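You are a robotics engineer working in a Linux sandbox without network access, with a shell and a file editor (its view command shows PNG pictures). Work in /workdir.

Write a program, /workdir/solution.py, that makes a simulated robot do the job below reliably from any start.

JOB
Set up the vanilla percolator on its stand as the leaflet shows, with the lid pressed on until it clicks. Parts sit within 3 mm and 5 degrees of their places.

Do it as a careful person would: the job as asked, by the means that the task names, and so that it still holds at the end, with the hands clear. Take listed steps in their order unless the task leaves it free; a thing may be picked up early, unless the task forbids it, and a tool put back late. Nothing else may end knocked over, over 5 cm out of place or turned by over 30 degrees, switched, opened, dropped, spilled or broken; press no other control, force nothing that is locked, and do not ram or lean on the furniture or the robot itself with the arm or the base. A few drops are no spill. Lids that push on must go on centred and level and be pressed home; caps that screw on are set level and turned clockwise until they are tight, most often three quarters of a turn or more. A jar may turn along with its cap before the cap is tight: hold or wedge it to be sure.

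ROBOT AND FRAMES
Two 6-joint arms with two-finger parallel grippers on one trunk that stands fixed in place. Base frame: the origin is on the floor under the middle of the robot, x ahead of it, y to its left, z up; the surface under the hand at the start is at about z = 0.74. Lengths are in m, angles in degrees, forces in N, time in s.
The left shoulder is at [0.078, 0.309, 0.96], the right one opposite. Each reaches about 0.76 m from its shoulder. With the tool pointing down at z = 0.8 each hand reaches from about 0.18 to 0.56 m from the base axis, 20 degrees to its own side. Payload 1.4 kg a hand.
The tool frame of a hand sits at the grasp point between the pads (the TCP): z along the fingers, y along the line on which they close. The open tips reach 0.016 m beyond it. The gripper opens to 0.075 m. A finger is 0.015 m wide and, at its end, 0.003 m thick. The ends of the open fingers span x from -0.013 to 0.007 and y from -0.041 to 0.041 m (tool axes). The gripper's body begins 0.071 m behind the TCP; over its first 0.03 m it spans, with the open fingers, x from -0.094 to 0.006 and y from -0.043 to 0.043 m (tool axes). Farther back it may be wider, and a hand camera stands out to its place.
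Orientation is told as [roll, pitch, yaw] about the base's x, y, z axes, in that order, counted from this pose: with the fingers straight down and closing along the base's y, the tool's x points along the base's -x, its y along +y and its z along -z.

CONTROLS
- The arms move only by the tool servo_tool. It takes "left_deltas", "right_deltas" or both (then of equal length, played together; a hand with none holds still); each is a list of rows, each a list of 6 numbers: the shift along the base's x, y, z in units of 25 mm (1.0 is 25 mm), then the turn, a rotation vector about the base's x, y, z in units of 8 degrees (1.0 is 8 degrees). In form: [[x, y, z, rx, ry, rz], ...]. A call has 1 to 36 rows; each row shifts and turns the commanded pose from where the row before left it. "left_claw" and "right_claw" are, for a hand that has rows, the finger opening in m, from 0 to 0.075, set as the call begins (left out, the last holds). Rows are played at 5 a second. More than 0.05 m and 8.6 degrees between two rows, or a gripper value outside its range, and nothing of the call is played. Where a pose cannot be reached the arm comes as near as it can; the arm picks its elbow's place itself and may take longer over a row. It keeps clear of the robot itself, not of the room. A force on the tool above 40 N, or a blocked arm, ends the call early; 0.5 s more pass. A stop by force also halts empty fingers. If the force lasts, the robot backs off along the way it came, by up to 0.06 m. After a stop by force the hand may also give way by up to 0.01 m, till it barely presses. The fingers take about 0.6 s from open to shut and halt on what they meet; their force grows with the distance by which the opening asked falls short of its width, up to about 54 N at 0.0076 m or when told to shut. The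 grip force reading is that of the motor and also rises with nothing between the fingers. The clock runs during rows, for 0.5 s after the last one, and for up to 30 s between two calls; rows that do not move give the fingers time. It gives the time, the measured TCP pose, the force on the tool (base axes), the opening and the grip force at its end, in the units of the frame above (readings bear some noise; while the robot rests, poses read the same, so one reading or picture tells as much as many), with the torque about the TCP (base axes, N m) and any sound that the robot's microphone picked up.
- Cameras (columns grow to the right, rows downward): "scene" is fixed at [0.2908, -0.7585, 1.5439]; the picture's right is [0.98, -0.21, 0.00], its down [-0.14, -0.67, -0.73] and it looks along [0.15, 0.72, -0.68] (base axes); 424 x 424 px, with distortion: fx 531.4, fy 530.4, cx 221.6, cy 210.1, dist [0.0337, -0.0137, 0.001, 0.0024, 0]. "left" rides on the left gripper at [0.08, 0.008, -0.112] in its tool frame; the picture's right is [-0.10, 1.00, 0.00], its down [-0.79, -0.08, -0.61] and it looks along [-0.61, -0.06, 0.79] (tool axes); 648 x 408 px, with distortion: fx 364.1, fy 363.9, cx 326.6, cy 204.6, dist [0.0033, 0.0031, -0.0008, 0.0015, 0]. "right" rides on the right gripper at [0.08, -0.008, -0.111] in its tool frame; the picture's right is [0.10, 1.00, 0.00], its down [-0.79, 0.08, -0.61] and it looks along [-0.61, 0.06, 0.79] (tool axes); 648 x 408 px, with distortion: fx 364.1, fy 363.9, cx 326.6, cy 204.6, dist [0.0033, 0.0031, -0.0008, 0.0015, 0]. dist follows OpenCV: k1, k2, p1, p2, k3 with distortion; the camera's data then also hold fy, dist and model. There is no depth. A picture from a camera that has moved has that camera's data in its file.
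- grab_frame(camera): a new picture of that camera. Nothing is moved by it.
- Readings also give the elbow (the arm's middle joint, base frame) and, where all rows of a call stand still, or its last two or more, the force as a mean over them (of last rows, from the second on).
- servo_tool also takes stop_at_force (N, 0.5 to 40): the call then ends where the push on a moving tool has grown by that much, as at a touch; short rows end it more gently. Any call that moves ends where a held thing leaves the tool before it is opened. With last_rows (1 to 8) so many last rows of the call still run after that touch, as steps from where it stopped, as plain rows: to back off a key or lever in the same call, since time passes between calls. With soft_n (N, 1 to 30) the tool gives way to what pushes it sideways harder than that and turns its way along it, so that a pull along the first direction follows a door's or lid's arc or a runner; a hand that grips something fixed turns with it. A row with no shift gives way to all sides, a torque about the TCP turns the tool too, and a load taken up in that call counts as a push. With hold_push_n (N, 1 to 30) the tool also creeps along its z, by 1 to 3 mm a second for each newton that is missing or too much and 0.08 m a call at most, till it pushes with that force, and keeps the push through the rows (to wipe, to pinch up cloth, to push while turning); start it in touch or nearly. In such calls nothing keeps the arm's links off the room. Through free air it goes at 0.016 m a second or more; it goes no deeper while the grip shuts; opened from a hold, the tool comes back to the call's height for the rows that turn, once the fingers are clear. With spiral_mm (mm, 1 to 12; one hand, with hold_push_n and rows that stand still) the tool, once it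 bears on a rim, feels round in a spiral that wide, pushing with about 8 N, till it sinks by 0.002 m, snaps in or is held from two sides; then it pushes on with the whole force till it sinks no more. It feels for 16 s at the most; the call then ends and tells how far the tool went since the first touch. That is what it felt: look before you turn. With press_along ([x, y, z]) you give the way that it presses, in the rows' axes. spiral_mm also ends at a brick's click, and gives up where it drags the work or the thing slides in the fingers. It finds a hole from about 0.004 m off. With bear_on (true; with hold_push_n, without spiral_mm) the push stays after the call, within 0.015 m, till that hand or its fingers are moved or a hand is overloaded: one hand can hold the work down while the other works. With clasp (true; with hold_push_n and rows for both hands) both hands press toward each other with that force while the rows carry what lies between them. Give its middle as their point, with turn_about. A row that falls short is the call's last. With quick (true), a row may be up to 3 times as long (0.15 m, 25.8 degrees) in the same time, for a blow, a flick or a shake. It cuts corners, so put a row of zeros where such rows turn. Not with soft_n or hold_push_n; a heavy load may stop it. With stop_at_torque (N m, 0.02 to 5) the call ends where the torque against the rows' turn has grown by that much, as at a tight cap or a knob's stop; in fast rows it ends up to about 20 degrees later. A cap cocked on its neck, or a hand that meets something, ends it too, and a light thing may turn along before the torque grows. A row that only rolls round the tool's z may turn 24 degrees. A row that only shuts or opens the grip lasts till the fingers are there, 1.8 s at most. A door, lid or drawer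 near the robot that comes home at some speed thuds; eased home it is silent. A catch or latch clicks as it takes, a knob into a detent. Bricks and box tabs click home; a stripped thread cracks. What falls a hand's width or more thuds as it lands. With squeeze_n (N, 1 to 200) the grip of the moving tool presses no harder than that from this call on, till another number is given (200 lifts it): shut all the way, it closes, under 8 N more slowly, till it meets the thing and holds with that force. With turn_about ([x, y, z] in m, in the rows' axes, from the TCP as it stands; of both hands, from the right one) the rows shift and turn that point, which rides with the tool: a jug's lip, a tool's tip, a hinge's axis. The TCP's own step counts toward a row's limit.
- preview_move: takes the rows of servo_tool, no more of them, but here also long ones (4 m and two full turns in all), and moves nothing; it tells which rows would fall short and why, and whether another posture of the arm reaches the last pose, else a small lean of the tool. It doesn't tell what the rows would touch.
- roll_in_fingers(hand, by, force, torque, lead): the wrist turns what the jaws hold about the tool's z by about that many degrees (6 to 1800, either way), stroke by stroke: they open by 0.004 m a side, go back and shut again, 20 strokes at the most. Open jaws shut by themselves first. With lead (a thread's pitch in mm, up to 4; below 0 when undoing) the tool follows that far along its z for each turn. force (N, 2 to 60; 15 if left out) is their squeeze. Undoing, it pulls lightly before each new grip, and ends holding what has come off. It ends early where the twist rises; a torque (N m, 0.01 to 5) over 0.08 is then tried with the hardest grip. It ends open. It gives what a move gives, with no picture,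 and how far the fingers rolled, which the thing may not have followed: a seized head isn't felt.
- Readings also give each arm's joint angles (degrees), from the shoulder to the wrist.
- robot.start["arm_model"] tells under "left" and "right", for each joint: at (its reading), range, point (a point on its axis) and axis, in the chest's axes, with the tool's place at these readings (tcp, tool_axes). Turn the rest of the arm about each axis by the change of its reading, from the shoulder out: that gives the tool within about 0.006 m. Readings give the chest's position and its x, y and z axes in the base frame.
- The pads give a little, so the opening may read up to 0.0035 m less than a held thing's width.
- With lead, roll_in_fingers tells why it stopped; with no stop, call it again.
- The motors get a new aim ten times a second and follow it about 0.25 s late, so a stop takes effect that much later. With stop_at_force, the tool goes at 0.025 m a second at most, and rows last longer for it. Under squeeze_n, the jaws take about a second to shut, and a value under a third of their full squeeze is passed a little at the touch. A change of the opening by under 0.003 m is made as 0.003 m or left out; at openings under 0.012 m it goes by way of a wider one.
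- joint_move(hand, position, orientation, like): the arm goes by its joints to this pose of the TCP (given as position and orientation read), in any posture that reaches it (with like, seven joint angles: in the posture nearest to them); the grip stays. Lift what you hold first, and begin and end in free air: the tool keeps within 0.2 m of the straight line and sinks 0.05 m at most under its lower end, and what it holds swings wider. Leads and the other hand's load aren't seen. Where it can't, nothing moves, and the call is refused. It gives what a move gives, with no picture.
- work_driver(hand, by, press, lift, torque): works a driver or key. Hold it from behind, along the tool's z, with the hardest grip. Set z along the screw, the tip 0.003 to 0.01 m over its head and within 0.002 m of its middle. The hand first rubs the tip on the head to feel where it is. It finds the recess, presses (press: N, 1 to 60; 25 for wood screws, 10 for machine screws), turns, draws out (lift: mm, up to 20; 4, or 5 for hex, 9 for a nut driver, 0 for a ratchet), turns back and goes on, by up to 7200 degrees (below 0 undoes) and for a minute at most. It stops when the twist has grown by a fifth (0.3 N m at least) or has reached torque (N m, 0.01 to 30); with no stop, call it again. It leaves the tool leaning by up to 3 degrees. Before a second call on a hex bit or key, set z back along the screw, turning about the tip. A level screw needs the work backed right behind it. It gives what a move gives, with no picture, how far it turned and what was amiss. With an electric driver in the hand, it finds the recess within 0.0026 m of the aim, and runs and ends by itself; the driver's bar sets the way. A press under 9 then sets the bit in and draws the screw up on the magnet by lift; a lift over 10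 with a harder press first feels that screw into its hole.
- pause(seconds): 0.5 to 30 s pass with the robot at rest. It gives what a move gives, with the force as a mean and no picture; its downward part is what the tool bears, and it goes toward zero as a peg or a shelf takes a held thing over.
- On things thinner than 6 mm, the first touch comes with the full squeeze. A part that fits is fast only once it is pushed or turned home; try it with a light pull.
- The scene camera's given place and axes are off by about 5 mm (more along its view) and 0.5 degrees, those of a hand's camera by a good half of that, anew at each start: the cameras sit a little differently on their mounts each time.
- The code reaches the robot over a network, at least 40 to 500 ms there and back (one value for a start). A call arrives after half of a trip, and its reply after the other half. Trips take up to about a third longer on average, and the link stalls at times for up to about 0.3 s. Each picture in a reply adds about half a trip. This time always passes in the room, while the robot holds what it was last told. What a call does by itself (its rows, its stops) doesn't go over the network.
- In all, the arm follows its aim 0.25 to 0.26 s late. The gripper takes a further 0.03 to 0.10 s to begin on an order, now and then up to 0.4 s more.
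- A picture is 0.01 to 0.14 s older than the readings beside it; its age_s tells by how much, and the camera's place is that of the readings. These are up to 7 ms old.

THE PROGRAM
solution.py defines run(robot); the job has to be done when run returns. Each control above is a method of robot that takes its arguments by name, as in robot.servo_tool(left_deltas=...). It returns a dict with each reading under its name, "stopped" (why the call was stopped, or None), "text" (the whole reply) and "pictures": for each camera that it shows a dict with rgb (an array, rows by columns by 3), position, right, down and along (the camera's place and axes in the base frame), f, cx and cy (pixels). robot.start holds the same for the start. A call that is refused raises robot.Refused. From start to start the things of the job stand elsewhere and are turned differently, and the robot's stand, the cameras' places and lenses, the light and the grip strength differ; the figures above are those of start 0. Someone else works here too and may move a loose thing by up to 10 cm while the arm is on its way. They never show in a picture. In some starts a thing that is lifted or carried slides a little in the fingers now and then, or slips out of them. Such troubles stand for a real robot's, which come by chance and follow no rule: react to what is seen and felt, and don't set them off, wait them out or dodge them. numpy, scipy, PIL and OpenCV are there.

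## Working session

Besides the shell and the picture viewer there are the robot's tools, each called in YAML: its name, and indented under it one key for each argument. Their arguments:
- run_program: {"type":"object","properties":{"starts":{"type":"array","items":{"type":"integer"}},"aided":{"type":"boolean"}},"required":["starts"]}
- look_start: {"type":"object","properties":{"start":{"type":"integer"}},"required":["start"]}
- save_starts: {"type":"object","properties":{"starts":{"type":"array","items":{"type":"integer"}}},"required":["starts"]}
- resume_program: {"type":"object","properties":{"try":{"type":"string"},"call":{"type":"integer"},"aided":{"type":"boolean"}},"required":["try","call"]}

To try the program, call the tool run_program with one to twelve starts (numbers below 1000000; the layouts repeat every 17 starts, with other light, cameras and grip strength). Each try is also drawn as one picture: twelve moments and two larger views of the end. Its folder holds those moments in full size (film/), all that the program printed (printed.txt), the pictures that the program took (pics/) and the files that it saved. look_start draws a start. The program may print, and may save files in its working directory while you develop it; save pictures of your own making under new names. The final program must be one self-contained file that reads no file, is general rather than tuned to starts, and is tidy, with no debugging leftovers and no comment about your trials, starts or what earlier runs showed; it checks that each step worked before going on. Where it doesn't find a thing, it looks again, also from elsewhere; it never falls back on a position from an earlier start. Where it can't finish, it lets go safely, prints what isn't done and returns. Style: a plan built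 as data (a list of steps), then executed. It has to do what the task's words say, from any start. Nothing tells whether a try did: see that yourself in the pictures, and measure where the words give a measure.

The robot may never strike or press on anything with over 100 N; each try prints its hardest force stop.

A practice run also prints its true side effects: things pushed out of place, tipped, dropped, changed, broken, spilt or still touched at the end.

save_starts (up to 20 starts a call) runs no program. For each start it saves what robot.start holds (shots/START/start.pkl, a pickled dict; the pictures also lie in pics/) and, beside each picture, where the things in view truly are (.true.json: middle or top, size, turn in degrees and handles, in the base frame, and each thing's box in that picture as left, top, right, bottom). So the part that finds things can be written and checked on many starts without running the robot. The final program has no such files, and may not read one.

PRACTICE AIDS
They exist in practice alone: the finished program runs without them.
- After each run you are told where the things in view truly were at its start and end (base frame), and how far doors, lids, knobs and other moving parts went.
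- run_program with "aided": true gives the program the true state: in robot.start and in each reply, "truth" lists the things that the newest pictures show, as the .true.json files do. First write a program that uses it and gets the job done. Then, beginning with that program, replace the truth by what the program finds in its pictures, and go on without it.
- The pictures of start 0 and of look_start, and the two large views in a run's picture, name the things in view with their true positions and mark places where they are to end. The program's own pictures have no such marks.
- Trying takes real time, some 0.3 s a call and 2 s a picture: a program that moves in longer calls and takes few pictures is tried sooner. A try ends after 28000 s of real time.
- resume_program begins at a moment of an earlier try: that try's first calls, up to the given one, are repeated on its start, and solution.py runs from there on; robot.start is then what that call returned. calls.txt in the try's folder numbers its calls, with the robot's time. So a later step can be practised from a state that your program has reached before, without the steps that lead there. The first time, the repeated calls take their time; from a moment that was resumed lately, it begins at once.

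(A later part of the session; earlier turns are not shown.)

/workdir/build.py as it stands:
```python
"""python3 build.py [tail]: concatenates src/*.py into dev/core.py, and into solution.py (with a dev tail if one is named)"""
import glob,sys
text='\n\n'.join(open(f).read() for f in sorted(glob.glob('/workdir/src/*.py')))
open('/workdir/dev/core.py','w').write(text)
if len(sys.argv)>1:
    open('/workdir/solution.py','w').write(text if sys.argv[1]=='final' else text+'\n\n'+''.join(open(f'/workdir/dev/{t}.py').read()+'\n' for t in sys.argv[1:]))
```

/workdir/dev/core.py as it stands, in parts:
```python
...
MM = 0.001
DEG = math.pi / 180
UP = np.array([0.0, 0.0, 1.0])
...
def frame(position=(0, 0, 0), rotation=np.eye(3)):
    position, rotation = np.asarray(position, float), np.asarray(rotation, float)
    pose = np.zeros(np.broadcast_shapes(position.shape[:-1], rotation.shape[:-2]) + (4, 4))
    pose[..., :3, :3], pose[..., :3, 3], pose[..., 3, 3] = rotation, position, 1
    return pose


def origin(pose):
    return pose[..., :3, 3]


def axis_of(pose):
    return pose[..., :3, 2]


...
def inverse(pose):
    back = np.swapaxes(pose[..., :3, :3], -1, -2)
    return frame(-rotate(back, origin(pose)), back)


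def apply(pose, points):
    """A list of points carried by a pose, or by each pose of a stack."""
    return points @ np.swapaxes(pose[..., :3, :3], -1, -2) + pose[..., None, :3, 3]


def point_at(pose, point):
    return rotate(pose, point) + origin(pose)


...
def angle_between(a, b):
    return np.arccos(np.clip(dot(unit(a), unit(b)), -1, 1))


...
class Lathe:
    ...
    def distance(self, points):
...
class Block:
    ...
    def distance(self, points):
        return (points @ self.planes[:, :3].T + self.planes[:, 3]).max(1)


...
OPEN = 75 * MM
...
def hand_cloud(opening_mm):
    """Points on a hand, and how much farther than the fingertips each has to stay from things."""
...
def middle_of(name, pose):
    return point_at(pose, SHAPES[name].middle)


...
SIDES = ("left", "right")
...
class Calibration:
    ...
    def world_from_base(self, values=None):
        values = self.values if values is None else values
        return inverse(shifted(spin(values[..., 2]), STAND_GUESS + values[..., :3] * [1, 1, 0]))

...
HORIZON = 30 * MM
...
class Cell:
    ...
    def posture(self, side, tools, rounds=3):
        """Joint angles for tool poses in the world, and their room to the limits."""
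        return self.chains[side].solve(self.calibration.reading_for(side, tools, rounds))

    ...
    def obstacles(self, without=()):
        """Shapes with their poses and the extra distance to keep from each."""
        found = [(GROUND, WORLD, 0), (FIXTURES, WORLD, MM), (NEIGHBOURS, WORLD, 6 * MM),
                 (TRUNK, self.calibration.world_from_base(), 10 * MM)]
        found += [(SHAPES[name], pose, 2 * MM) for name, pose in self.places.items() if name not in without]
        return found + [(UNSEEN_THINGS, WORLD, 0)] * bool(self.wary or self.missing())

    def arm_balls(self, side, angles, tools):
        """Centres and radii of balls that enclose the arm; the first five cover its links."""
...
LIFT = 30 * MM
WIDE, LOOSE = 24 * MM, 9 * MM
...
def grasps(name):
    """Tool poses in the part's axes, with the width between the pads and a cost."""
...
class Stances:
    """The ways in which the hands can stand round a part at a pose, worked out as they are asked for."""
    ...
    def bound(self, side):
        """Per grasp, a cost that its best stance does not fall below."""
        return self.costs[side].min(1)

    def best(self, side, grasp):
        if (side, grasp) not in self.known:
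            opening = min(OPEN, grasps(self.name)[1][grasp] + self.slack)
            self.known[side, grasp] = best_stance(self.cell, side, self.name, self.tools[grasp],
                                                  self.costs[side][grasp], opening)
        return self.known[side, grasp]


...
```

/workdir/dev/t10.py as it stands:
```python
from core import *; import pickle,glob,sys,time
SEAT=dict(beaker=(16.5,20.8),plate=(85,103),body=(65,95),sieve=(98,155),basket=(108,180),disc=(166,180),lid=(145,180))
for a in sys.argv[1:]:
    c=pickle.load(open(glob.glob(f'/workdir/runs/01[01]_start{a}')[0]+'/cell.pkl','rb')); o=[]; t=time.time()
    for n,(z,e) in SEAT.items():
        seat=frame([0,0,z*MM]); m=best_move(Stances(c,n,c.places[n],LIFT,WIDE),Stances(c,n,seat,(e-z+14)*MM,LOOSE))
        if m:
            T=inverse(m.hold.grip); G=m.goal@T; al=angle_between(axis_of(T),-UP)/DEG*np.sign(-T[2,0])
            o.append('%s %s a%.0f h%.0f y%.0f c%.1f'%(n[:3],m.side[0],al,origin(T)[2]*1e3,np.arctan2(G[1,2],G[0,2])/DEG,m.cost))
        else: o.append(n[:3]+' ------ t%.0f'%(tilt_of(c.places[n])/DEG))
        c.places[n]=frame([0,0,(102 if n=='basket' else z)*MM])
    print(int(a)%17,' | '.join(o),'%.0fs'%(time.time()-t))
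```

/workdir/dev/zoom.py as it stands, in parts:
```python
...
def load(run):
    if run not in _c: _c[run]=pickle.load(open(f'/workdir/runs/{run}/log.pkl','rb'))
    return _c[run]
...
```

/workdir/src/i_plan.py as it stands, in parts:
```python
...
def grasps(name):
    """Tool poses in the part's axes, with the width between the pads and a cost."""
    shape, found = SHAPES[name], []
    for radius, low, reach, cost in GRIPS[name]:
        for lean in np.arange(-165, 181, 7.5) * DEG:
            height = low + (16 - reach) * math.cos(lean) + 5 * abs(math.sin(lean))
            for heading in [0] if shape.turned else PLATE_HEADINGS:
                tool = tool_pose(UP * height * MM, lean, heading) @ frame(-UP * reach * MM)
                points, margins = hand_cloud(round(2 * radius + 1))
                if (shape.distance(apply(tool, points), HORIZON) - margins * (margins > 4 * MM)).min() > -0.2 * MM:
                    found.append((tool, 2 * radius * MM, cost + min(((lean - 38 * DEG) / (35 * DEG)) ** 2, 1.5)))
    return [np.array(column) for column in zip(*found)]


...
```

```bash
cd /workdir && python3 - <<'E'
p='/workdir/src/i_plan.py'; s=open(p).read()
s=s.replace('''                if (shape.distance(apply(tool, points), HORIZON) - margins * (margins > 4 * MM)).min() > -0.2 * MM:''','''                gaps = shape.distance(apply(tool, points), HORIZON + margins) - margins * (margins > 4 * MM)
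                if gaps.min() > -0.2 * MM:''')
open(p,'w').write(s)
E
python3 build.py; cd dev; export OMP_NUM_THREADS=1 OPENBLAS_NUM_THREADS=1; (python3 t10.py 34 35 36 37 38 39 40 41 > /tmp/a.txt & python3 t10.py 42 43 44 45 46 47 49 50 > /tmp/b.txt; wait); cat /tmp/a.txt /tmp/b.txt
```

```text
0 bea l a30 h50 y-60 c0.1 | pla l a30 h14 y-73 c3.0 | bod l a38 h97 y-40 c0.0 | sie r a38 h79 y30 c0.0 | bas r a38 h69 y30 c1.1 | dis ------ t2 | lid r a38 h38 y30 c0.0 2s
1 bea r a38 h50 y-0 c0.2 | pla ------ t1 | bod l a75 h90 y-40 c1.6 | sie r a37 h79 y20 c0.0 | bas r a37 h69 y20 c1.1 | dis ------ t0 | lid r a37 h38 y20 c0.0 2s
2 bea r a30 h50 y60 c0.1 | pla l a30 h14 y-73 c1.2 | bod l a37 h97 y-30 c0.0 | sie l a38 h79 y-30 c0.0 | bas r a-68 h64 y100 c6.0 | dis l a38 h20 y-30 c1.6 | lid r a38 h38 y30 c0.0 3s
3 bea r a45 h49 y0 c0.1 | pla ------ t0 | bod ------ t88 | sie r a38 h79 y20 c0.0 | bas r a38 h69 y20 c1.1 | dis r a37 h20 y20 c1.2 | lid r a37 h38 y20 c0.0 2s
4 bea r a37 h50 y0 c0.2 | pla ------ t0 | bod r a68 h92 y20 c1.2 | sie r a38 h79 y20 c0.0 | bas ------ t88 | dis ------ t1 | lid r a37 h38 y20 c0.0 2s
5 bea l a38 h50 y-0 c0.2 | pla ------ t0 | bod l a37 h97 y-30 c0.0 | sie l a45 h78 y-30 c0.0 | bas r a52 h67 y30 c1.3 | dis ------ t1 | lid r a45 h37 y30 c0.0 1s
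6 bea r a37 h50 y-0 c0.4 | pla ------ t0 | bod r a38 h97 y20 c0.0 | sie r a38 h79 y20 c0.0 | bas r a37 h69 y20 c1.1 | dis r a45 h20 y20 c2.0 | lid r a37 h38 y20 c0.0 2s
7 bea l a30 h58 y-60 c1.2 | pla l a30 h14 y-73 c1.9 | bod l a37 h97 y-40 c0.0 | sie r a37 h79 y30 c0.0 | bas r a38 h69 y30 c1.1 | dis r a38 h20 y30 c1.7 | lid r a38 h38 y30 c0.0 2s
8 bea l a30 h50 y-60 c0.2 | pla l a30 h14 y-73 c1.7 | bod r a38 h97 y30 c0.0 | sie r a38 h79 y30 c0.0 | bas r a38 h69 y30 c1.1 | dis r a30 h21 y30 c2.2 | lid r a38 h38 y30 c0.0 2s
9 bea r a30 h50 y60 c0.2 | pla ------ t0 | bod r a38 h97 y30 c0.0 | sie r a37 h79 y30 c0.0 | bas r a38 h69 y30 c1.1 | dis r a37 h20 y30 c1.7 | lid r a37 h38 y30 c0.0 2s
10 bea r a45 h49 y-0 c0.1 | pla ------ t0 | bod l a68 h92 y-40 c1.3 | sie r a38 h79 y20 c0.0 | bas r a38 h69 y20 c1.1 | dis r a37 h20 y20 c1.8 | lid r a38 h38 y20 c0.0 1s
11 bea l a38 h50 y-70 c0.9 | pla ------ t1 | bod r a38 h97 y20 c0.0 | sie r a30 h79 y20 c0.1 | bas r a38 h69 y20 c1.1 | dis r a38 h20 y20 c2.7 | lid r a38 h38 y20 c0.0 2s
12 bea r a45 h49 y-0 c0.1 | pla ------ t0 | bod r a38 h97 y20 c0.0 | sie r a38 h79 y20 c0.0 | bas r a37 h69 y20 c1.1 | dis r a45 h20 y20 c2.1 | lid r a38 h38 y20 c0.0 2s
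13 bea l a30 h50 y-60 c0.2 | pla l a30 h14 y-73 c1.4 | bod r a38 h97 y30 c0.0 | sie r a38 h79 y30 c0.0 | bas ------ t91 | dis r a37 h20 y30 c1.6 | lid r a38 h38 y30 c0.0 2s
15 bea r a37 h50 y-0 c0.2 | pla ------ t0 | bod r a38 h97 y20 c0.0 | sie r a37 h79 y20 c0.0 | bas r a37 h69 y20 c1.1 | dis r a38 h20 y20 c1.6 | lid r a37 h38 y20 c0.0 1s
16 bea r a37 h50 y0 c0.2 | pla ------ t1 | bod l a45 h96 y-40 c0.0 | sie r a38 h79 y20 c0.0 | bas r a38 h69 y20 c1.1 | dis l a45 h20 y-40 c2.9 | lid r a38 h38 y20 c0.0 1s
```

```bash
cd /workdir/dev && cat > t11.py <<'E'
from core import *; import pickle,glob,sys,time
np.set_printoptions(precision=1,suppress=True,linewidth=200)
SEAT=dict(beaker=(16.5,20.8),plate=(85,103),body=(65,95),sieve=(98,155),basket=(108,180),disc=(166,180),lid=(145,180))
n=sys.argv[1]
for a in sys.argv[2:]:
    c=pickle.load(open(glob.glob(f'/workdir/runs/01[01]_start{a}')[0]+'/cell.pkl','rb'))
    for k,(z,e) in SEAT.items():
        if k==n: break
        c.places[k]=frame([0,0,(102 if k=='basket' else z)*MM])
    print(a,'stand',origin(inverse(c.calibration.world_from_base()))*1e3,'part',middle_of(n,c.places[n])*1e3,axis_of(c.places[n]))
    A,B=Stances(c,n,c.places[n],LIFT,WIDE),Stances(c,n,frame([0,0,z*MM]),(e-z+14)*MM,LOOSE)
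    for nm,S in(('pick',A),('seat',B)):
        for s in SIDES:
            o=[]
            for g,T in enumerate(grasps(n)[0]):
                if np.isfinite(S.bound(s)[g]):
                    al=angle_between(axis_of(T),-UP)/DEG*np.sign(-T[2,0]); cost,k=S.best(s,g)
                    if n=='plate' and al<0: continue
                    G=S.tools[g,k if k is not None else S.costs[s][g].argmin()]
                    o.append('%.0f/%.0f:%s'%(al,np.arctan2(-G[0,1]*-1,G[1,1])/DEG*-1,'%.0f'%cost if np.isfinite(cost) else 'x'))
            print(' ',nm,s[0],' '.join(o))
E
export OMP_NUM_THREADS=1 OPENBLAS_NUM_THREADS=1; python3 t11.py plate 35 43 39;  python3 t11.py disc 34 35 39
```

```text
35 stand [498.3 -91.5 748. ] part [ 80.1 200.2  12.3] [-0. -0.  1.]
  pick l 23/-73:3 23/-73:3 30/-73:1 30/-73:1 38/-90:x 38/-73:x 38/-90:x 38/-73:x 45/-90:x 45/-73:x 45/-90:x 45/-73:x 52/-90:x 52/-73:x 52/-90:x 52/-73:x
  pick r 52/73:x 52/73:x
  seat l 38/-73:0 38/-73:0 45/-90:1 45/-73:0 45/-90:1 45/-73:0 52/-90:1 52/-73:0 52/-90:1 52/-73:0 60/-90:1 60/-73:0 60/-90:1 60/-73:0 68/-107:3 68/-90:1 68/-73:0 68/-107:3 68/-90:1 68/-73:0 75/-107:2 75/-90:1 75/-73:0 75/-107:2 75/-90:1 75/-73:0 82/-107:x 82/-90:x 82/-73:x 82/-107:x 82/-90:x 82/-73:x
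  seat r 0/-90:1 0/-73:1 0/-90:1 0/-73:1 8/73:1 8/90:1 8/107:1 8/73:1 8/90:1 8/107:1 15/73:0 15/90:0 15/107:1 15/73:0 15/90:0 15/107:1 23/73:0 23/90:0 23/107:1 23/73:0 23/90:0 23/107:1 30/73:0 30/90:0 30/107:1 30/73:0 30/90:0 30/107:1 38/73:0 38/90:1 38/107:1 38/73:0 38/90:1 38/107:1 45/73:0 45/90:1 45/107:1 45/73:0 45/90:1 45/107:1 52/73:1 52/90:1 52/107:3 52/73:1 52/90:1 52/107:3 60/73:1 60/90:x 60/73:1 60/90:x 68/73:1 68/90:x 68/73:1 68/90:x 75/73:1 75/90:x 75/73:1 75/90:x 82/73:x 82/90:x 82/73:x 82/90:x
43 stand [521.  -88.8 748. ] part [ 80.1 200.1  12.4] [-0. -0.  1.]
  pick l 38/-73:x 38/-73:x 45/-73:x 45/-73:x 52/-73:x 52/-73:x
  pick r 
  seat l 45/-73:0 45/-73:0 52/-90:2 52/-73:0 52/-90:2 52/-73:0 60/-90:1 60/-73:0 60/-90:1 60/-73:0 68/-90:1 68/-73:0 68/-90:1 68/-73:0 75/-90:1 75/-73:1 75/-90:1 75/-73:1 82/-90:x 82/-73:x 82/-90:x 82/-73:x
  seat r 0/-90:1 0/-73:1 0/-90:1 0/-73:1 8/90:3 8/107:2 8/90:3 8/107:2 15/73:0 15/90:1 15/107:2 15/73:0 15/90:1 15/107:2 23/73:0 23/90:0 23/107:1 23/73:0 23/90:0 23/107:1 30/73:0 30/90:0 30/107:1 30/73:0 30/90:0 30/107:1 38/73:0 38/90:1 38/107:2 38/73:0 38/90:1 38/107:2 45/73:0 45/90:1 45/107:3 45/73:0 45/90:1 45/107:3 52/73:1 52/90:1 52/73:1 52/90:1 60/73:1 60/90:1 60/73:1 60/90:1 68/73:x 68/90:x 68/73:x 68/90:x 75/73:x 75/90:x 75/73:x 75/90:x 82/73:x 82/90:x 82/73:x 82/90:x
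39 stand [548.8  16.5 748. ] part [ 80.2 200.1  12.3] [-0. -0.  1.]
  pick l 38/-73:x 38/-73:x 45/-73:x 45/-73:x 52/-73:x 52/-73:x
  pick r 
  seat l 30/-73:2 30/-73:2 38/-73:0 38/-73:0 45/-90:1 45/-73:0 45/-90:1 45/-73:0 52/-90:1 52/-73:1 52/-90:1 52/-73:1 60/-90:1 60/-73:1 60/-90:1 60/-73:1 68/-90:1 68/-73:1 68/-90:1 68/-73:1 75/-90:2 75/-73:1 75/-90:2 75/-73:1 82/-90:x 82/-73:x 82/-90:x 82/-73:x
  seat r 38/73:2 38/73:2 45/73:0 45/73:0 52/73:0 52/90:2 52/73:0 52/90:2 60/73:1 60/90:1 60/73:1 60/90:1 68/73:1 68/90:1 68/73:1 68/90:1 75/73:1 75/90:1 75/73:1 75/90:1 82/73:x 82/90:x 82/73:x 82/90:x
34 stand [519.3 -40.5 748. ] part [131.7  40.    6. ] [-0.  0.  1.]
  pick l 45/-25:x 52/-25:x
  pick r 45/25:x 52/25:x
  seat l -45/80:4 -38/-160:4 38/-40:1 45/-40:1 52/-40:1 60/-40:1 68/-40:1 75/-40:1 82/-40:2 90/-40:3
  seat r -45/-90:3 -38/-90:2 -30/-90:2 30/30:1 38/30:1 45/30:1 52/30:1 60/30:1 68/30:1 75/30:1 82/30:2 90/20:3
35 stand [498.3 -91.5 748. ] part [97.4 24.   5.8] [-0. -0.  1.]
  pick l 45/-31:x 52/-31:x
  pick r -45/139:x -38/139:x 30/19:x 38/19:x 45/19:x 52/19:x
  seat l -45/80:4 38/-40:2 45/-40:1 52/-40:1 60/-40:1 68/-40:1 75/-40:1 82/-40:2 90/-40:3
  seat r -45/140:2 -38/140:2 -30/140:2 -23/140:2 -15/140:3 23/20:1 30/20:1 38/20:1 45/20:1 52/20:1 60/30:1 68/30:1 75/30:1 82/30:2 90/-10:4
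39 stand [548.8  16.5 748. ] part [140.5  11.    5.9] [-0.  0.  1.]
  pick l 52/-22:x
  pick r 
  seat l -45/-150:2 -38/-150:3 38/-30:1 45/-30:1 52/-30:1 60/-30:1 68/-30:1 75/-30:1 82/-30:2 90/-10:3
  seat r -45/-90:4 38/30:2 45/30:1 52/30:1 60/30:1 68/30:1 75/30:1 82/30:2 90/30:3
```

```bash
cd /workdir/dev && cat >> t11.py <<'E'
    names=['ground','fixt','neigh','trunk']+[k for k in c.places if k!=n]
    for s in SIDES:
      seen=set()
      for g,T in enumerate(grasps(n)[0]):
        for k in np.flatnonzero(np.isfinite(A.costs[s][g])):
            G=A.tools[g,k]; al=round(angle_between(axis_of(G),-UP)/DEG); hd=round(np.arctan2(G[1,2],G[0,2])/DEG)
            if (al,hd) in seen or T[2,0]>0: continue
            seen.add((al,hd)); op=min(OPEN,grasps(n)[1][g]+WIDE); P,M=hand_cloud(round(op/MM)); b,r=c.arm_balls(s,c.posture(s,G)[0],G); P=np.vstack([apply(G,P),b[:5]]); M=np.r_[M,r[:5]]; o=[]
            for nm,(sh,po,keep) in zip(names,c.obstacles([n])):
                d=sh.distance(apply(inverse(po),P),.1+M)-M-keep; i=d.argmin()
                if d[i]<.003: o.append('%s %.0f %s'%(nm,d[i]*1e3,(point_at(inverse(G),P[i])*1e3).round()))
            print('    ',s[0],al,hd,'c%.1f'%A.costs[s][g,k],*o)
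E
export OMP_NUM_THREADS=1 OPENBLAS_NUM_THREADS=1; python3 t11.py plate 43 39 | grep -v -e pick -e seat;  python3 t11.py disc 34 35 39 | grep -v -e pick -e seat
```

```text
43 stand [521.  -88.8 748. ] part [ 80.1 200.1  12.4] [-0. -0.  1.]
     l 38 -73 c2.1
     l 45 -73 c0.6
     l 53 -73 c0.7 ground 1 [  84.   -8. -117.]
39 stand [548.8  16.5 748. ] part [ 80.2 200.1  12.3] [-0. -0.  1.]
     l 38 -72 c3.0
     l 45 -72 c1.4
     l 53 -73 c1.0 ground 1 [  84.   -8. -117.]
34 stand [519.3 -40.5 748. ] part [131.7  40.    6. ] [-0.  0.  1.]
     l 46 -44 c0.7
     l 46 -34 c0.2 plate -2 [   6.  -66. -100.]
     l 47 -25 c0.2 fixt 0 [  84.   -8. -117.] plate -5 [   6.  -66. -100.]
     l 47 -15 c0.4 fixt -8 [  84.   -8. -117.] plate -2 [  35.   -0. -124.]
     l 47 -5 c1.1 fixt -13 [  55.   -0. -124.] plate -5 [  35.   -0. -124.] basket -8 [ -44.   -0. -195.] sieve 3 [ -44.   -0. -195.] body -8 [ -44.   -0. -160.] beaker 1 [  84.   -8. -117.]
     l 53 -64 c1.4 ground -9 [  84.   -8. -117.]
     l 54 -54 c0.2 ground -9 [  84.    8. -117.]
     l 54 -44 c0.1 ground -3 [  84.   -8. -117.]
     l 54 -34 c0.0 ground -3 [  84.   -8. -117.] plate -1 [ -11.  -66. -100.]
     l 54 -25 c0.0 ground -3 [  84.   -8. -117.] fixt -1 [  84.   -8. -117.] plate -4 [ -11.  -66. -100.] beaker -4 [   6.  -66. -100.]
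     l 54 -15 c0.0 ground -4 [  84.   -8. -117.] fixt -20 [  84.   -8. -117.] plate -6 [ -44.    0. -125.] basket -4 [ -82.   -9. -165.] body -3 [ -82.   -9. -165.] beaker -7 [   6.  -66. -100.]
     l 54 -5 c0.1 ground -4 [  84.    8. -117.] fixt -20 [  84.    8. -117.] plate -12 [ -44.    0. -125.] basket -21 [ -80.  -13. -166.] sieve -8 [ -80.  -13. -166.] body -19 [ -44.   -0. -160.] beaker 3 [  84.   -8. -117.]
     l 54 5 c0.4 ground -4 [  84.    8. -117.] fixt -25 [  84.   -8. -117.] plate -12 [ -44.   -0. -125.] basket -36 [ -44.   -0. -195.] sieve -20 [ -44.   -0. -195.] body -36 [ -44.   -0. -160.] beaker -20 [  84.   -8. -117.]
     r 47 14 c1.0 fixt -4 [  84.    8. -117.] plate -10 [  15.   -0. -124.] basket -25 [ -44.   -0. -195.] sieve -28 [ -44.   -0. -195.] body -24 [ -44.   -0. -160.] beaker -20 [  84.    8. -117.]
     r 46 24 c0.7 fixt -5 [  84.   -8. -117.] plate -6 [  15.   -0. -124.] basket -24 [ -44.   -0. -195.] sieve -24 [ -44.   -0. -195.] body -22 [ -44.   -0. -160.] beaker -19 [  84.    8. -117.]
     r 46 34 c0.9 fixt -17 [  84.   -8. -117.] plate -2 [  35.   -0. -124.] basket -16 [ -44.   -0. -195.] sieve -8 [ -44.   -0. -195.] body -14 [ -44.    0. -160.] beaker -9 [  84.    8. -117.]
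     r 46 44 c2.0 fixt -10 [  84.    8. -117.] plate -3 [   6.   66. -100.] basket -0 [ -44.    0. -195.] body -2 [ -44.    0. -160.]
     r 54 -5 c0.7 ground -4 [  84.    8. -117.] fixt -20 [  84.    8. -117.] plate -12 [ -44.    0. -125.] basket -15 [ -64.  -34. -224.] sieve -17 [ -64.  -34. -224.] body -19 [ -44.   -0. -160.] beaker 3 [  84.   -8. -117.]
     r 54 5 c0.1 ground -4 [  84.    8. -117.] fixt -25 [  84.   -8. -117.] plate -12 [ -44.   -0. -125.] basket -36 [ -44.   -0. -195.] sieve -23 [ -56.  -27. -229.] body -36 [ -44.   -0. -160.] beaker -20 [  84.   -8. -117.]
     r 54 14 c0.0 ground -3 [  84.    8. -117.] fixt -20 [  84.    8. -117.] plate -12 [ -44.   -0. -125.] basket -41 [ -44.   -0. -195.] sieve -43 [ -44.   -0. -195.] body -44 [ -44.   -0. -160.] beaker -24 [  84.    8. -117.]
     r 54 24 c0.0 ground -3 [  84.    8. -117.] fixt -22 [  84.   -8. -117.] plate -12 [ -44.   -0. -125.] basket -41 [ -44.   -0. -195.] sieve -33 [ -44.   -0. -195.] body -40 [ -44.   -0. -160.] beaker -24 [  84.    8. -117.]
     r 54 34 c0.0 ground -3 [  84.    8. -117.] fixt -19 [  84.    8. -117.] plate -10 [ -44.   -0. -125.] basket -25 [ -44.   -0. -195.] sieve -10 [ -44.   -0. -195.] body -28 [ -44.   -0. -160.] beaker -7 [  84.    8. -117.]
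     r 54 44 c0.1 ground -2 [  84.    8. -117.] fixt -18 [  84.    8. -117.] plate -2 [ -11.   66. -100.] basket -4 [ -44.    0. -160.] body -10 [ -44.    0. -160.] beaker -2 [   6.   66. -100.]
     r 53 54 c0.4 ground -2 [  84.    8. -117.] fixt -18 [  84.    8. -117.] plate -4 [ -11.   66. -100.] beaker -8 [   6.   66. -100.]
35 stand [498.3 -91.5 748. ] part [97.4 24.   5.8] [-0. -0.  1.]
     l 45 -61 c1.5 fixt -4 [   6.  -66. -100.] plate -8 [-27. -66. -73.] basket 1 [ -77.  -66. -100.] sieve 1 [-44. -66. -73.] body -6 [ -77.  -66. -100.]
     l 45 -51 c0.4 fixt -6 [   6.  -53. -100.] plate -11 [-27. -66. -73.] basket -4 [ -44.  -66. -100.] sieve -0 [-44. -66. -73.] body -8 [ -44.  -66. -100.] beaker -1 [-11. -66. -73.]
     l 45 -41 c0.1 fixt -1 [   6.  -40. -100.] plate -11 [-27. -66. -73.] basket -13 [ -27.  -66. -100.] sieve -6 [ -11.  -66. -100.] body -8 [ -11.  -66. -100.] beaker -3 [  6. -56. -68.]
     l 45 -31 c0.1 plate -7 [   6.  -26. -100.] basket -13 [ -27.  -66. -100.] sieve -6 [ -11.  -66. -100.] body -10 [   6.  -66. -100.] beaker -5 [ -5. -56. -68.]
     l 45 -21 c0.2 fixt -8 [  15.   -0. -124.] plate -11 [  15.   -0. -124.] basket -9 [ -44.   -0. -160.] sieve -6 [ -11.  -66. -100.] body -13 [ -44.   -0. -125.] beaker -6 [  6. -66. -73.]
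     l 45 -11 c0.8 fixt -2 [  15.    0. -124.] plate -11 [  15.    0. -124.] basket -24 [ -44.    0. -160.] sieve -10 [ -92.  -16. -170.] body -26 [ -44.    0. -160.] beaker -3 [  6. -40. -73.]
     l 53 -1 c0.3 ground -0 [  84.   -8. -117.] fixt -16 [  84.   -8. -117.] plate -10 [ -44.    0. -125.] basket -38 [ -44.    0. -160.] sieve -37 [ -91.  -21. -170.] body -42 [ -44.    0. -160.] beaker -5 [   6.    0. -100.]
     l 53 9 c2.4 ground -0 [  84.    8. -117.] fixt -16 [  84.    8. -117.] plate -10 [ -44.    0. -125.] basket -50 [ -44.    0. -160.] sieve -38 [ -44.    0. -160.] body -42 [ -44.    0. -125.] beaker -7 [  35.    0. -124.]
     l 53 -71 c0.7 ground -7 [  84.   -8. -117.] fixt 3 [-11. -66. -73.] plate -3 [-27. -66. -73.] body -0 [-94. -66. -73.]
     l 53 -61 c0.2 ground 0 [  84.   -8. -117.] fixt -7 [  6. -66. -73.] plate -9 [ -11.  -66. -100.] basket 1 [ -94.  -66. -100.] body -3 [ -94.  -66. -100.]
     l 53 -51 c0.1 ground 0 [  84.   -8. -117.] fixt -7 [   6.  -53. -100.] plate -9 [ -11.  -66. -100.] basket -5 [ -77.  -66. -100.] sieve -4 [-44. -66. -73.] body -8 [-44. -66. -73.] beaker -2 [-11. -66. -73.]
     l 53 -41 c0.0 ground 0 [  84.   -8. -117.] fixt -9 [   6.  -40. -100.] plate -10 [ -44.   -0. -125.] basket -13 [ -44.  -66. -100.] sieve -9 [ -27.  -66. -100.] body -8 [-44. -66. -73.] beaker -5 [  6. -66. -73.]
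     l 53 -31 c0.0 ground -0 [  84.   -8. -117.] fixt -5 [ -44.   -0. -125.] plate -10 [ -44.   -0. -125.] basket -12 [ -44.  -66. -100.] sieve -9 [ -27.  -66. -100.] body -11 [ -11.  -66. -100.] beaker -6 [-11. -53. -73.]
     l 53 -21 c0.0 ground -0 [  84.   -8. -117.] fixt -16 [  84.   -8. -117.] plate -10 [ -44.   -0. -125.] basket -13 [ -95.   -9. -168.] sieve -9 [ -27.  -66. -100.] body -13 [ -11.  -66. -100.] beaker -8 [-11. -53. -73.]
     l 53 -11 c0.1 ground -0 [  84.   -8. -117.] fixt -16 [  84.   -8. -117.] plate -10 [ -44.    0. -125.] basket -23 [ -44.    0. -125.] sieve -24 [ -94.  -15. -169.] body -27 [ -44.    0. -125.] beaker -7 [  6. -53. -73.]
     r 30 -1 c0.3 plate -9 [  84.   -8. -117.] basket -8 [  35.    0. -124.] sieve -3 [  35.    0. -124.] body -12 [  35.    0. -124.] beaker -4 [  84.   -8. -117.]
     r 30 9 c0.1 plate -15 [  84.   -8. -117.] basket -14 [  35.    0. -124.] sieve -14 [  55.    0. -124.] body -10 [  55.    0. -124.] beaker -10 [  84.   -8. -117.]
     r 30 19 c0.0 plate -16 [  84.   -8. -117.] basket -15 [  35.    0. -124.] sieve -14 [  55.    0. -124.] body -10 [  15.    0. -124.] beaker -10 [  84.    8. -117.]
     r 30 29 c0.0 fixt -11 [  84.   -8. -117.] plate -18 [  84.   -8. -117.] basket -8 [  35.    0. -124.] sieve -3 [  35.    0. -124.] body -12 [  35.    0. -124.] beaker -3 [  84.    8. -117.]
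     r 30 39 c0.1 fixt -16 [  84.   -8. -117.] plate -18 [  84.   -8. -117.] basket -3 [ -44.    0. -160.] sieve 2 [   6.   40. -100.] body -3 [   6.   40. -100.]
     r 30 49 c0.3 fixt -11 [  84.    8. -117.] plate -17 [  84.    8. -117.] basket -7 [   6.   53. -100.] sieve -5 [   6.   53. -100.] body -7 [   6.   66. -100.]
     r 30 59 c1.1 plate -3 [-11.  66. -73.] basket -9 [   6.   66. -100.] sieve -5 [   6.   66. -100.] body -8 [ -11.   66. -100.] beaker 1 [  6.  66. -73.]
     r 30 -11 c1.1 fixt 2 [  35.    0. -124.] plate -7 [  55.   -0. -124.] basket -3 [ -44.   -0. -160.] sieve 2 [   6.  -40. -100.] body -3 [   6.  -40. -100.]
     r 38 -1 c0.1 plate -10 [  35.    0. -124.] basket -27 [ -44.   -0. -160.] sieve -13 [ -44.   -0. -195.] body -21 [ -44.   -0. -160.] beaker 2 [  84.   -8. -117.]
     r 38 9 c0.0 plate -11 [  55.    0. -124.] basket -32 [ -44.    0. -160.] sieve -21 [ -44.    0. -195.] body -24 [ -44.    0. -160.] beaker -4 [  84.   -8. -117.]
     r 38 19 c0.0 fixt 1 [   6.   66. -100.] plate -11 [  55.    0. -124.] basket -32 [ -44.    0. -160.] sieve -21 [ -44.    0. -195.] body -24 [ -44.    0. -160.] beaker -4 [  84.    8. -117.]
     r 38 29 c0.0 fixt -5 [  84.   -8. -117.] plate -11 [  55.    0. -124.] basket -27 [ -44.    0. -160.] sieve -12 [ -44.    0. -195.] body -21 [ -44.    0. -160.] beaker 3 [  84.    8. -117.]
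     r 38 39 c0.0 fixt -11 [  55.    0. -124.] plate -11 [  55.    0. -124.] basket -18 [ -44.    0. -160.] sieve -4 [   6.   40. -100.] body -15 [ -44.    0. -160.]
     r 38 49 c0.1 fixt -5 [  84.    8. -117.] plate -7 [   6.   66. -100.] basket -7 [ -44.    0. -160.] sieve -4 [   6.   53. -100.] body -10 [   6.   53. -100.] beaker -4 [  6.  53. -73.]
     r 38 59 c0.2 plate -7 [   6.   66. -100.] basket -11 [ -11.   66. -100.] sieve -4 [   6.   66. -100.] body -10 [   6.   66. -100.] beaker -5 [  6.  56. -68.]
     r 38 69 c0.4 plate -7 [   6.   66. -100.] basket -11 [ -11.   66. -100.] sieve -4 [   6.   66. -100.] body -7 [   6.   66. -100.] beaker -3 [  6.  56. -68.]
     r 38 79 c2.3 plate -7 [-27.  66. -73.] basket -4 [ -27.   66. -100.] sieve -0 [-27.  66. -73.] body -8 [ -27.   66. -100.] beaker -3 [  6.  66. -73.]
     r 38 -31 c2.3 plate -7 [   6.  -66. -100.] basket -11 [ -11.  -66. -100.] sieve -4 [   6.  -66. -100.] body -10 [   6.  -66. -100.] beaker -5 [  6. -56. -68.]
     r 38 -21 c0.4 fixt -5 [  35.    0. -124.] plate -10 [  35.    0. -124.] basket -7 [ -44.    0. -160.] sieve -4 [   6.  -53. -100.] body -10 [   6.  -53. -100.] beaker -4 [  6. -53. -73.]
     r 38 -11 c0.2 fixt 0 [  35.    0. -124.] plate -10 [  35.    0. -124.] basket -18 [ -44.    0. -160.] sieve -4 [   6.  -40. -100.] body -15 [ -44.    0. -160.]
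     r 45 -1 c0.1 fixt 3 [   6.   26. -100.] plate -11 [  15.    0. -124.] basket -40 [ -44.    0. -160.] sieve -23 [ -44.    0. -160.] body -35 [ -44.    0. -160.] beaker 2 [  35.    0. -124.]
     r 45 9 c0.0 fixt -2 [   6.   40. -100.] plate -11 [  15.    0. -124.] basket -47 [ -44.    0. -160.] sieve -37 [ -44.    0. -160.] body -36 [ -44.    0. -125.] beaker -3 [  35.    0. -124.]
     r 45 19 c0.0 fixt -6 [   6.   66. -100.] plate -11 [  15.    0. -124.] basket -47 [ -44.    0. -160.] sieve -37 [ -44.    0. -160.] body -36 [ -44.    0. -125.] beaker -2 [  35.    0. -124.]
     r 45 29 c0.0 fixt -2 [  6.  66. -73.] plate -11 [  15.    0. -124.] basket -39 [ -44.    0. -160.] sieve -23 [ -44.    0. -160.] body -35 [ -44.    0. -160.] beaker 2 [  35.    0. -124.]
     r 45 39 c0.1 fixt -12 [  35.    0. -124.] plate -11 [  15.    0. -124.] basket -24 [ -44.    0. -160.] sieve -8 [ -44.    0. -160.] body -25 [ -44.    0. -160.] beaker -3 [  6.  40. -73.]
     r 45 49 c0.1 fixt -1 [  84.    8. -117.] plate -7 [   6.   40. -100.] basket -8 [ -44.    0. -160.] sieve -6 [ -11.   66. -100.] body -13 [ -44.    0. -125.] beaker -5 [  6.  66. -73.]
     r 45 59 c0.3 plate -9 [-27.  66. -73.] basket -13 [ -27.   66. -100.] sieve -6 [ -11.   66. -100.] body -10 [   6.   66. -100.] beaker -5 [ -5.  56. -68.]
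     r 45 69 c0.4 plate -11 [-27.  66. -73.] basket -13 [ -27.   66. -100.] sieve -6 [ -11.   66. -100.] body -8 [ -11.   66. -100.] beaker -3 [  6.  56. -68.]
     r 45 79 c0.7 plate -10 [-27.  66. -73.] basket -4 [ -44.   66. -100.] sieve -0 [-44.  66. -73.] body -8 [ -44.   66. -100.] beaker -1 [-11.  66. -73.]
     r 45 -31 c0.6 plate -7 [   6.  -26. -100.] basket -13 [ -27.  -66. -100.] sieve -6 [ -11.  -66. -100.] body -10 [   6.  -66. -100.] beaker -5 [ -5. -56. -68.]
     r 45 -21 c0.4 fixt -8 [  15.   -0. -124.] plate -11 [  15.   -0. -124.] basket -9 [ -44.   -0. -160.] sieve -6 [ -11.  -66. -100.] body -13 [ -44.   -0. -125.] beaker -6 [  6. -66. -73.]
     r 45 -11 c0.2 fixt -2 [  15.    0. -124.] plate -11 [  15.    0. -124.] basket -24 [ -44.    0. -160.] sieve -8 [ -44.    0. -160.] body -26 [ -44.    0. -160.] beaker -3 [  6. -40. -73.]
     r 53 -1 c0.2 ground -0 [  84.   -8. -117.] fixt -16 [  84.   -8. -117.] plate -10 [ -44.    0. -125.] basket -38 [ -44.    0. -160.] sieve -22 [ -44.    0. -160.] body -42 [ -44.    0. -160.] beaker -5 [   6.    0. -100.]
     r 53 9 c0.1 ground -0 [  84.    8. -117.] fixt -16 [  84.    8. -117.] plate -10 [ -44.    0. -125.] basket -50 [ -44.    0. -160.] sieve -38 [ -44.    0. -160.] body -42 [ -44.    0. -125.] beaker -7 [  35.    0. -124.]
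     r 53 19 c0.0 ground -0 [  84.    8. -117.] fixt -16 [  84.    8. -117.] plate -10 [ -44.    0. -125.] basket -50 [ -44.    0. -160.] sieve -37 [ -44.    0. -160.] body -42 [ -44.    0. -125.] beaker -7 [  35.    0. -124.]
     r 53 29 c0.0 ground -0 [  84.    8. -117.] fixt -16 [  84.    8. -117.] plate -10 [ -44.    0. -125.] basket -37 [ -44.    0. -160.] sieve -23 [ -93.   -2. -163.] body -41 [ -44.    0. -160.] beaker -4 [   6.    0. -100.]
     r 53 39 c0.1 ground 0 [  84.    8. -117.] fixt -16 [  84.    8. -117.] plate -10 [ -44.    0. -125.] basket -23 [ -44.    0. -125.] sieve -9 [ -44.    0. -125.] body -27 [ -44.    0. -125.] beaker -8 [  6.  53. -73.]
     r 53 49 c0.2 ground 0 [  84.    8. -117.] fixt -12 [  84.    8. -117.] plate -10 [ -44.    0. -125.] basket -9 [ -44.    0. -125.] sieve -9 [ -27.   66. -100.] body -14 [ -11.   66. -100.] beaker -8 [-11.  53. -73.]
     r 53 59 c0.3 ground 0 [  84.    8. -117.] plate -9 [ -11.   66. -100.] basket -11 [ -44.   66. -100.] sieve -9 [ -27.   66. -100.] body -11 [ -11.   66. -100.] beaker -6 [-11.  53. -73.]
     r 53 69 c0.5 ground -1 [  84.   -8. -117.] plate -9 [ -11.   66. -100.] basket -13 [ -44.   66. -100.] sieve -8 [ -27.   66. -100.] body -8 [-44.  66. -73.] beaker -5 [  6.  66. -73.]
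     r 53 79 c0.7 ground -6 [  84.   -8. -117.] fixt 2 [   6.   66. -100.] plate -6 [ -11.   66. -100.] basket -5 [ -77.   66. -100.] sieve -4 [-44.  66. -73.] body -8 [-44.  66. -73.] beaker -1 [-11.  66. -73.]
     r 53 89 c2.9 ground -5 [  84.    8. -117.] plate -2 [-44.  66. -73.] basket 1 [ -94.   66. -100.] body -3 [ -94.   66. -100.]
     r 53 -41 c2.6 ground 0 [  84.   -8. -117.] fixt -9 [   6.  -40. -100.] plate -10 [ -44.   -0. -125.] basket -13 [ -44.  -66. -100.] sieve -9 [ -27.  -66. -100.] body -8 [-44. -66. -73.] beaker -5 [  6. -66. -73.]
     r 53 -31 c0.7 ground -0 [  84.   -8. -117.] fixt -5 [ -44.   -0. -125.] plate -10 [ -44.   -0. -125.] basket -12 [ -44.  -66. -100.] sieve -9 [ -27.  -66. -100.] body -11 [ -11.  -66. -100.] beaker -6 [-11. -53. -73.]
     r 53 -21 c0.5 ground -0 [  84.   -8. -117.] fixt -16 [  84.   -8. -117.] plate -10 [ -44.   -0. -125.] basket -9 [ -44.   -0. -125.] sieve -9 [ -27.  -66. -100.] body -13 [ -11.  -66. -100.] beaker -8 [-11. -53. -73.]
     r 53 -11 c0.3 ground -0 [  84.   -8. -117.] fixt -16 [  84.   -8. -117.] plate -10 [ -44.    0. -125.] basket -23 [ -44.    0. -125.] sieve -10 [ -44.    0. -125.] body -27 [ -44.    0. -125.] beaker -7 [  6. -53. -73.]
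39 stand [548.8  16.5 748. ] part [140.5  11.    5.9] [-0.  0.  1.]
     l 53 -12 c0.4 ground -1 [  84.    8. -117.] fixt -21 [  84.    8. -117.] plate -6 [ -44.   -0. -125.] basket -26 [ -44.    0. -195.] sieve -11 [ -44.    0. -195.] body -26 [ -44.   -0. -160.] beaker -12 [  84.   -8. -117.]
     l 53 -2 c1.3 ground -1 [  84.    8. -117.] fixt -23 [  84.    8. -117.] plate -11 [ -44.   -0. -125.] basket -39 [ -44.   -0. -195.] sieve -34 [ -44.   -0. -195.] body -37 [ -44.   -0. -160.] beaker -22 [  84.    8. -117.]
     l 53 -41 c0.9 ground -1 [  84.   -8. -117.]
     l 53 -31 c0.3 ground -1 [  84.   -8. -117.] fixt -14 [  84.   -8. -117.] plate 1 [ -11.  -66. -100.] beaker -3 [   6.  -66. -100.]
     l 53 -22 c0.2 ground -1 [  84.   -8. -117.] fixt -24 [  84.   -8. -117.] plate 2 [ -44.    0. -125.] basket -3 [ -44.    0. -195.] body -9 [ -44.    0. -160.]
```

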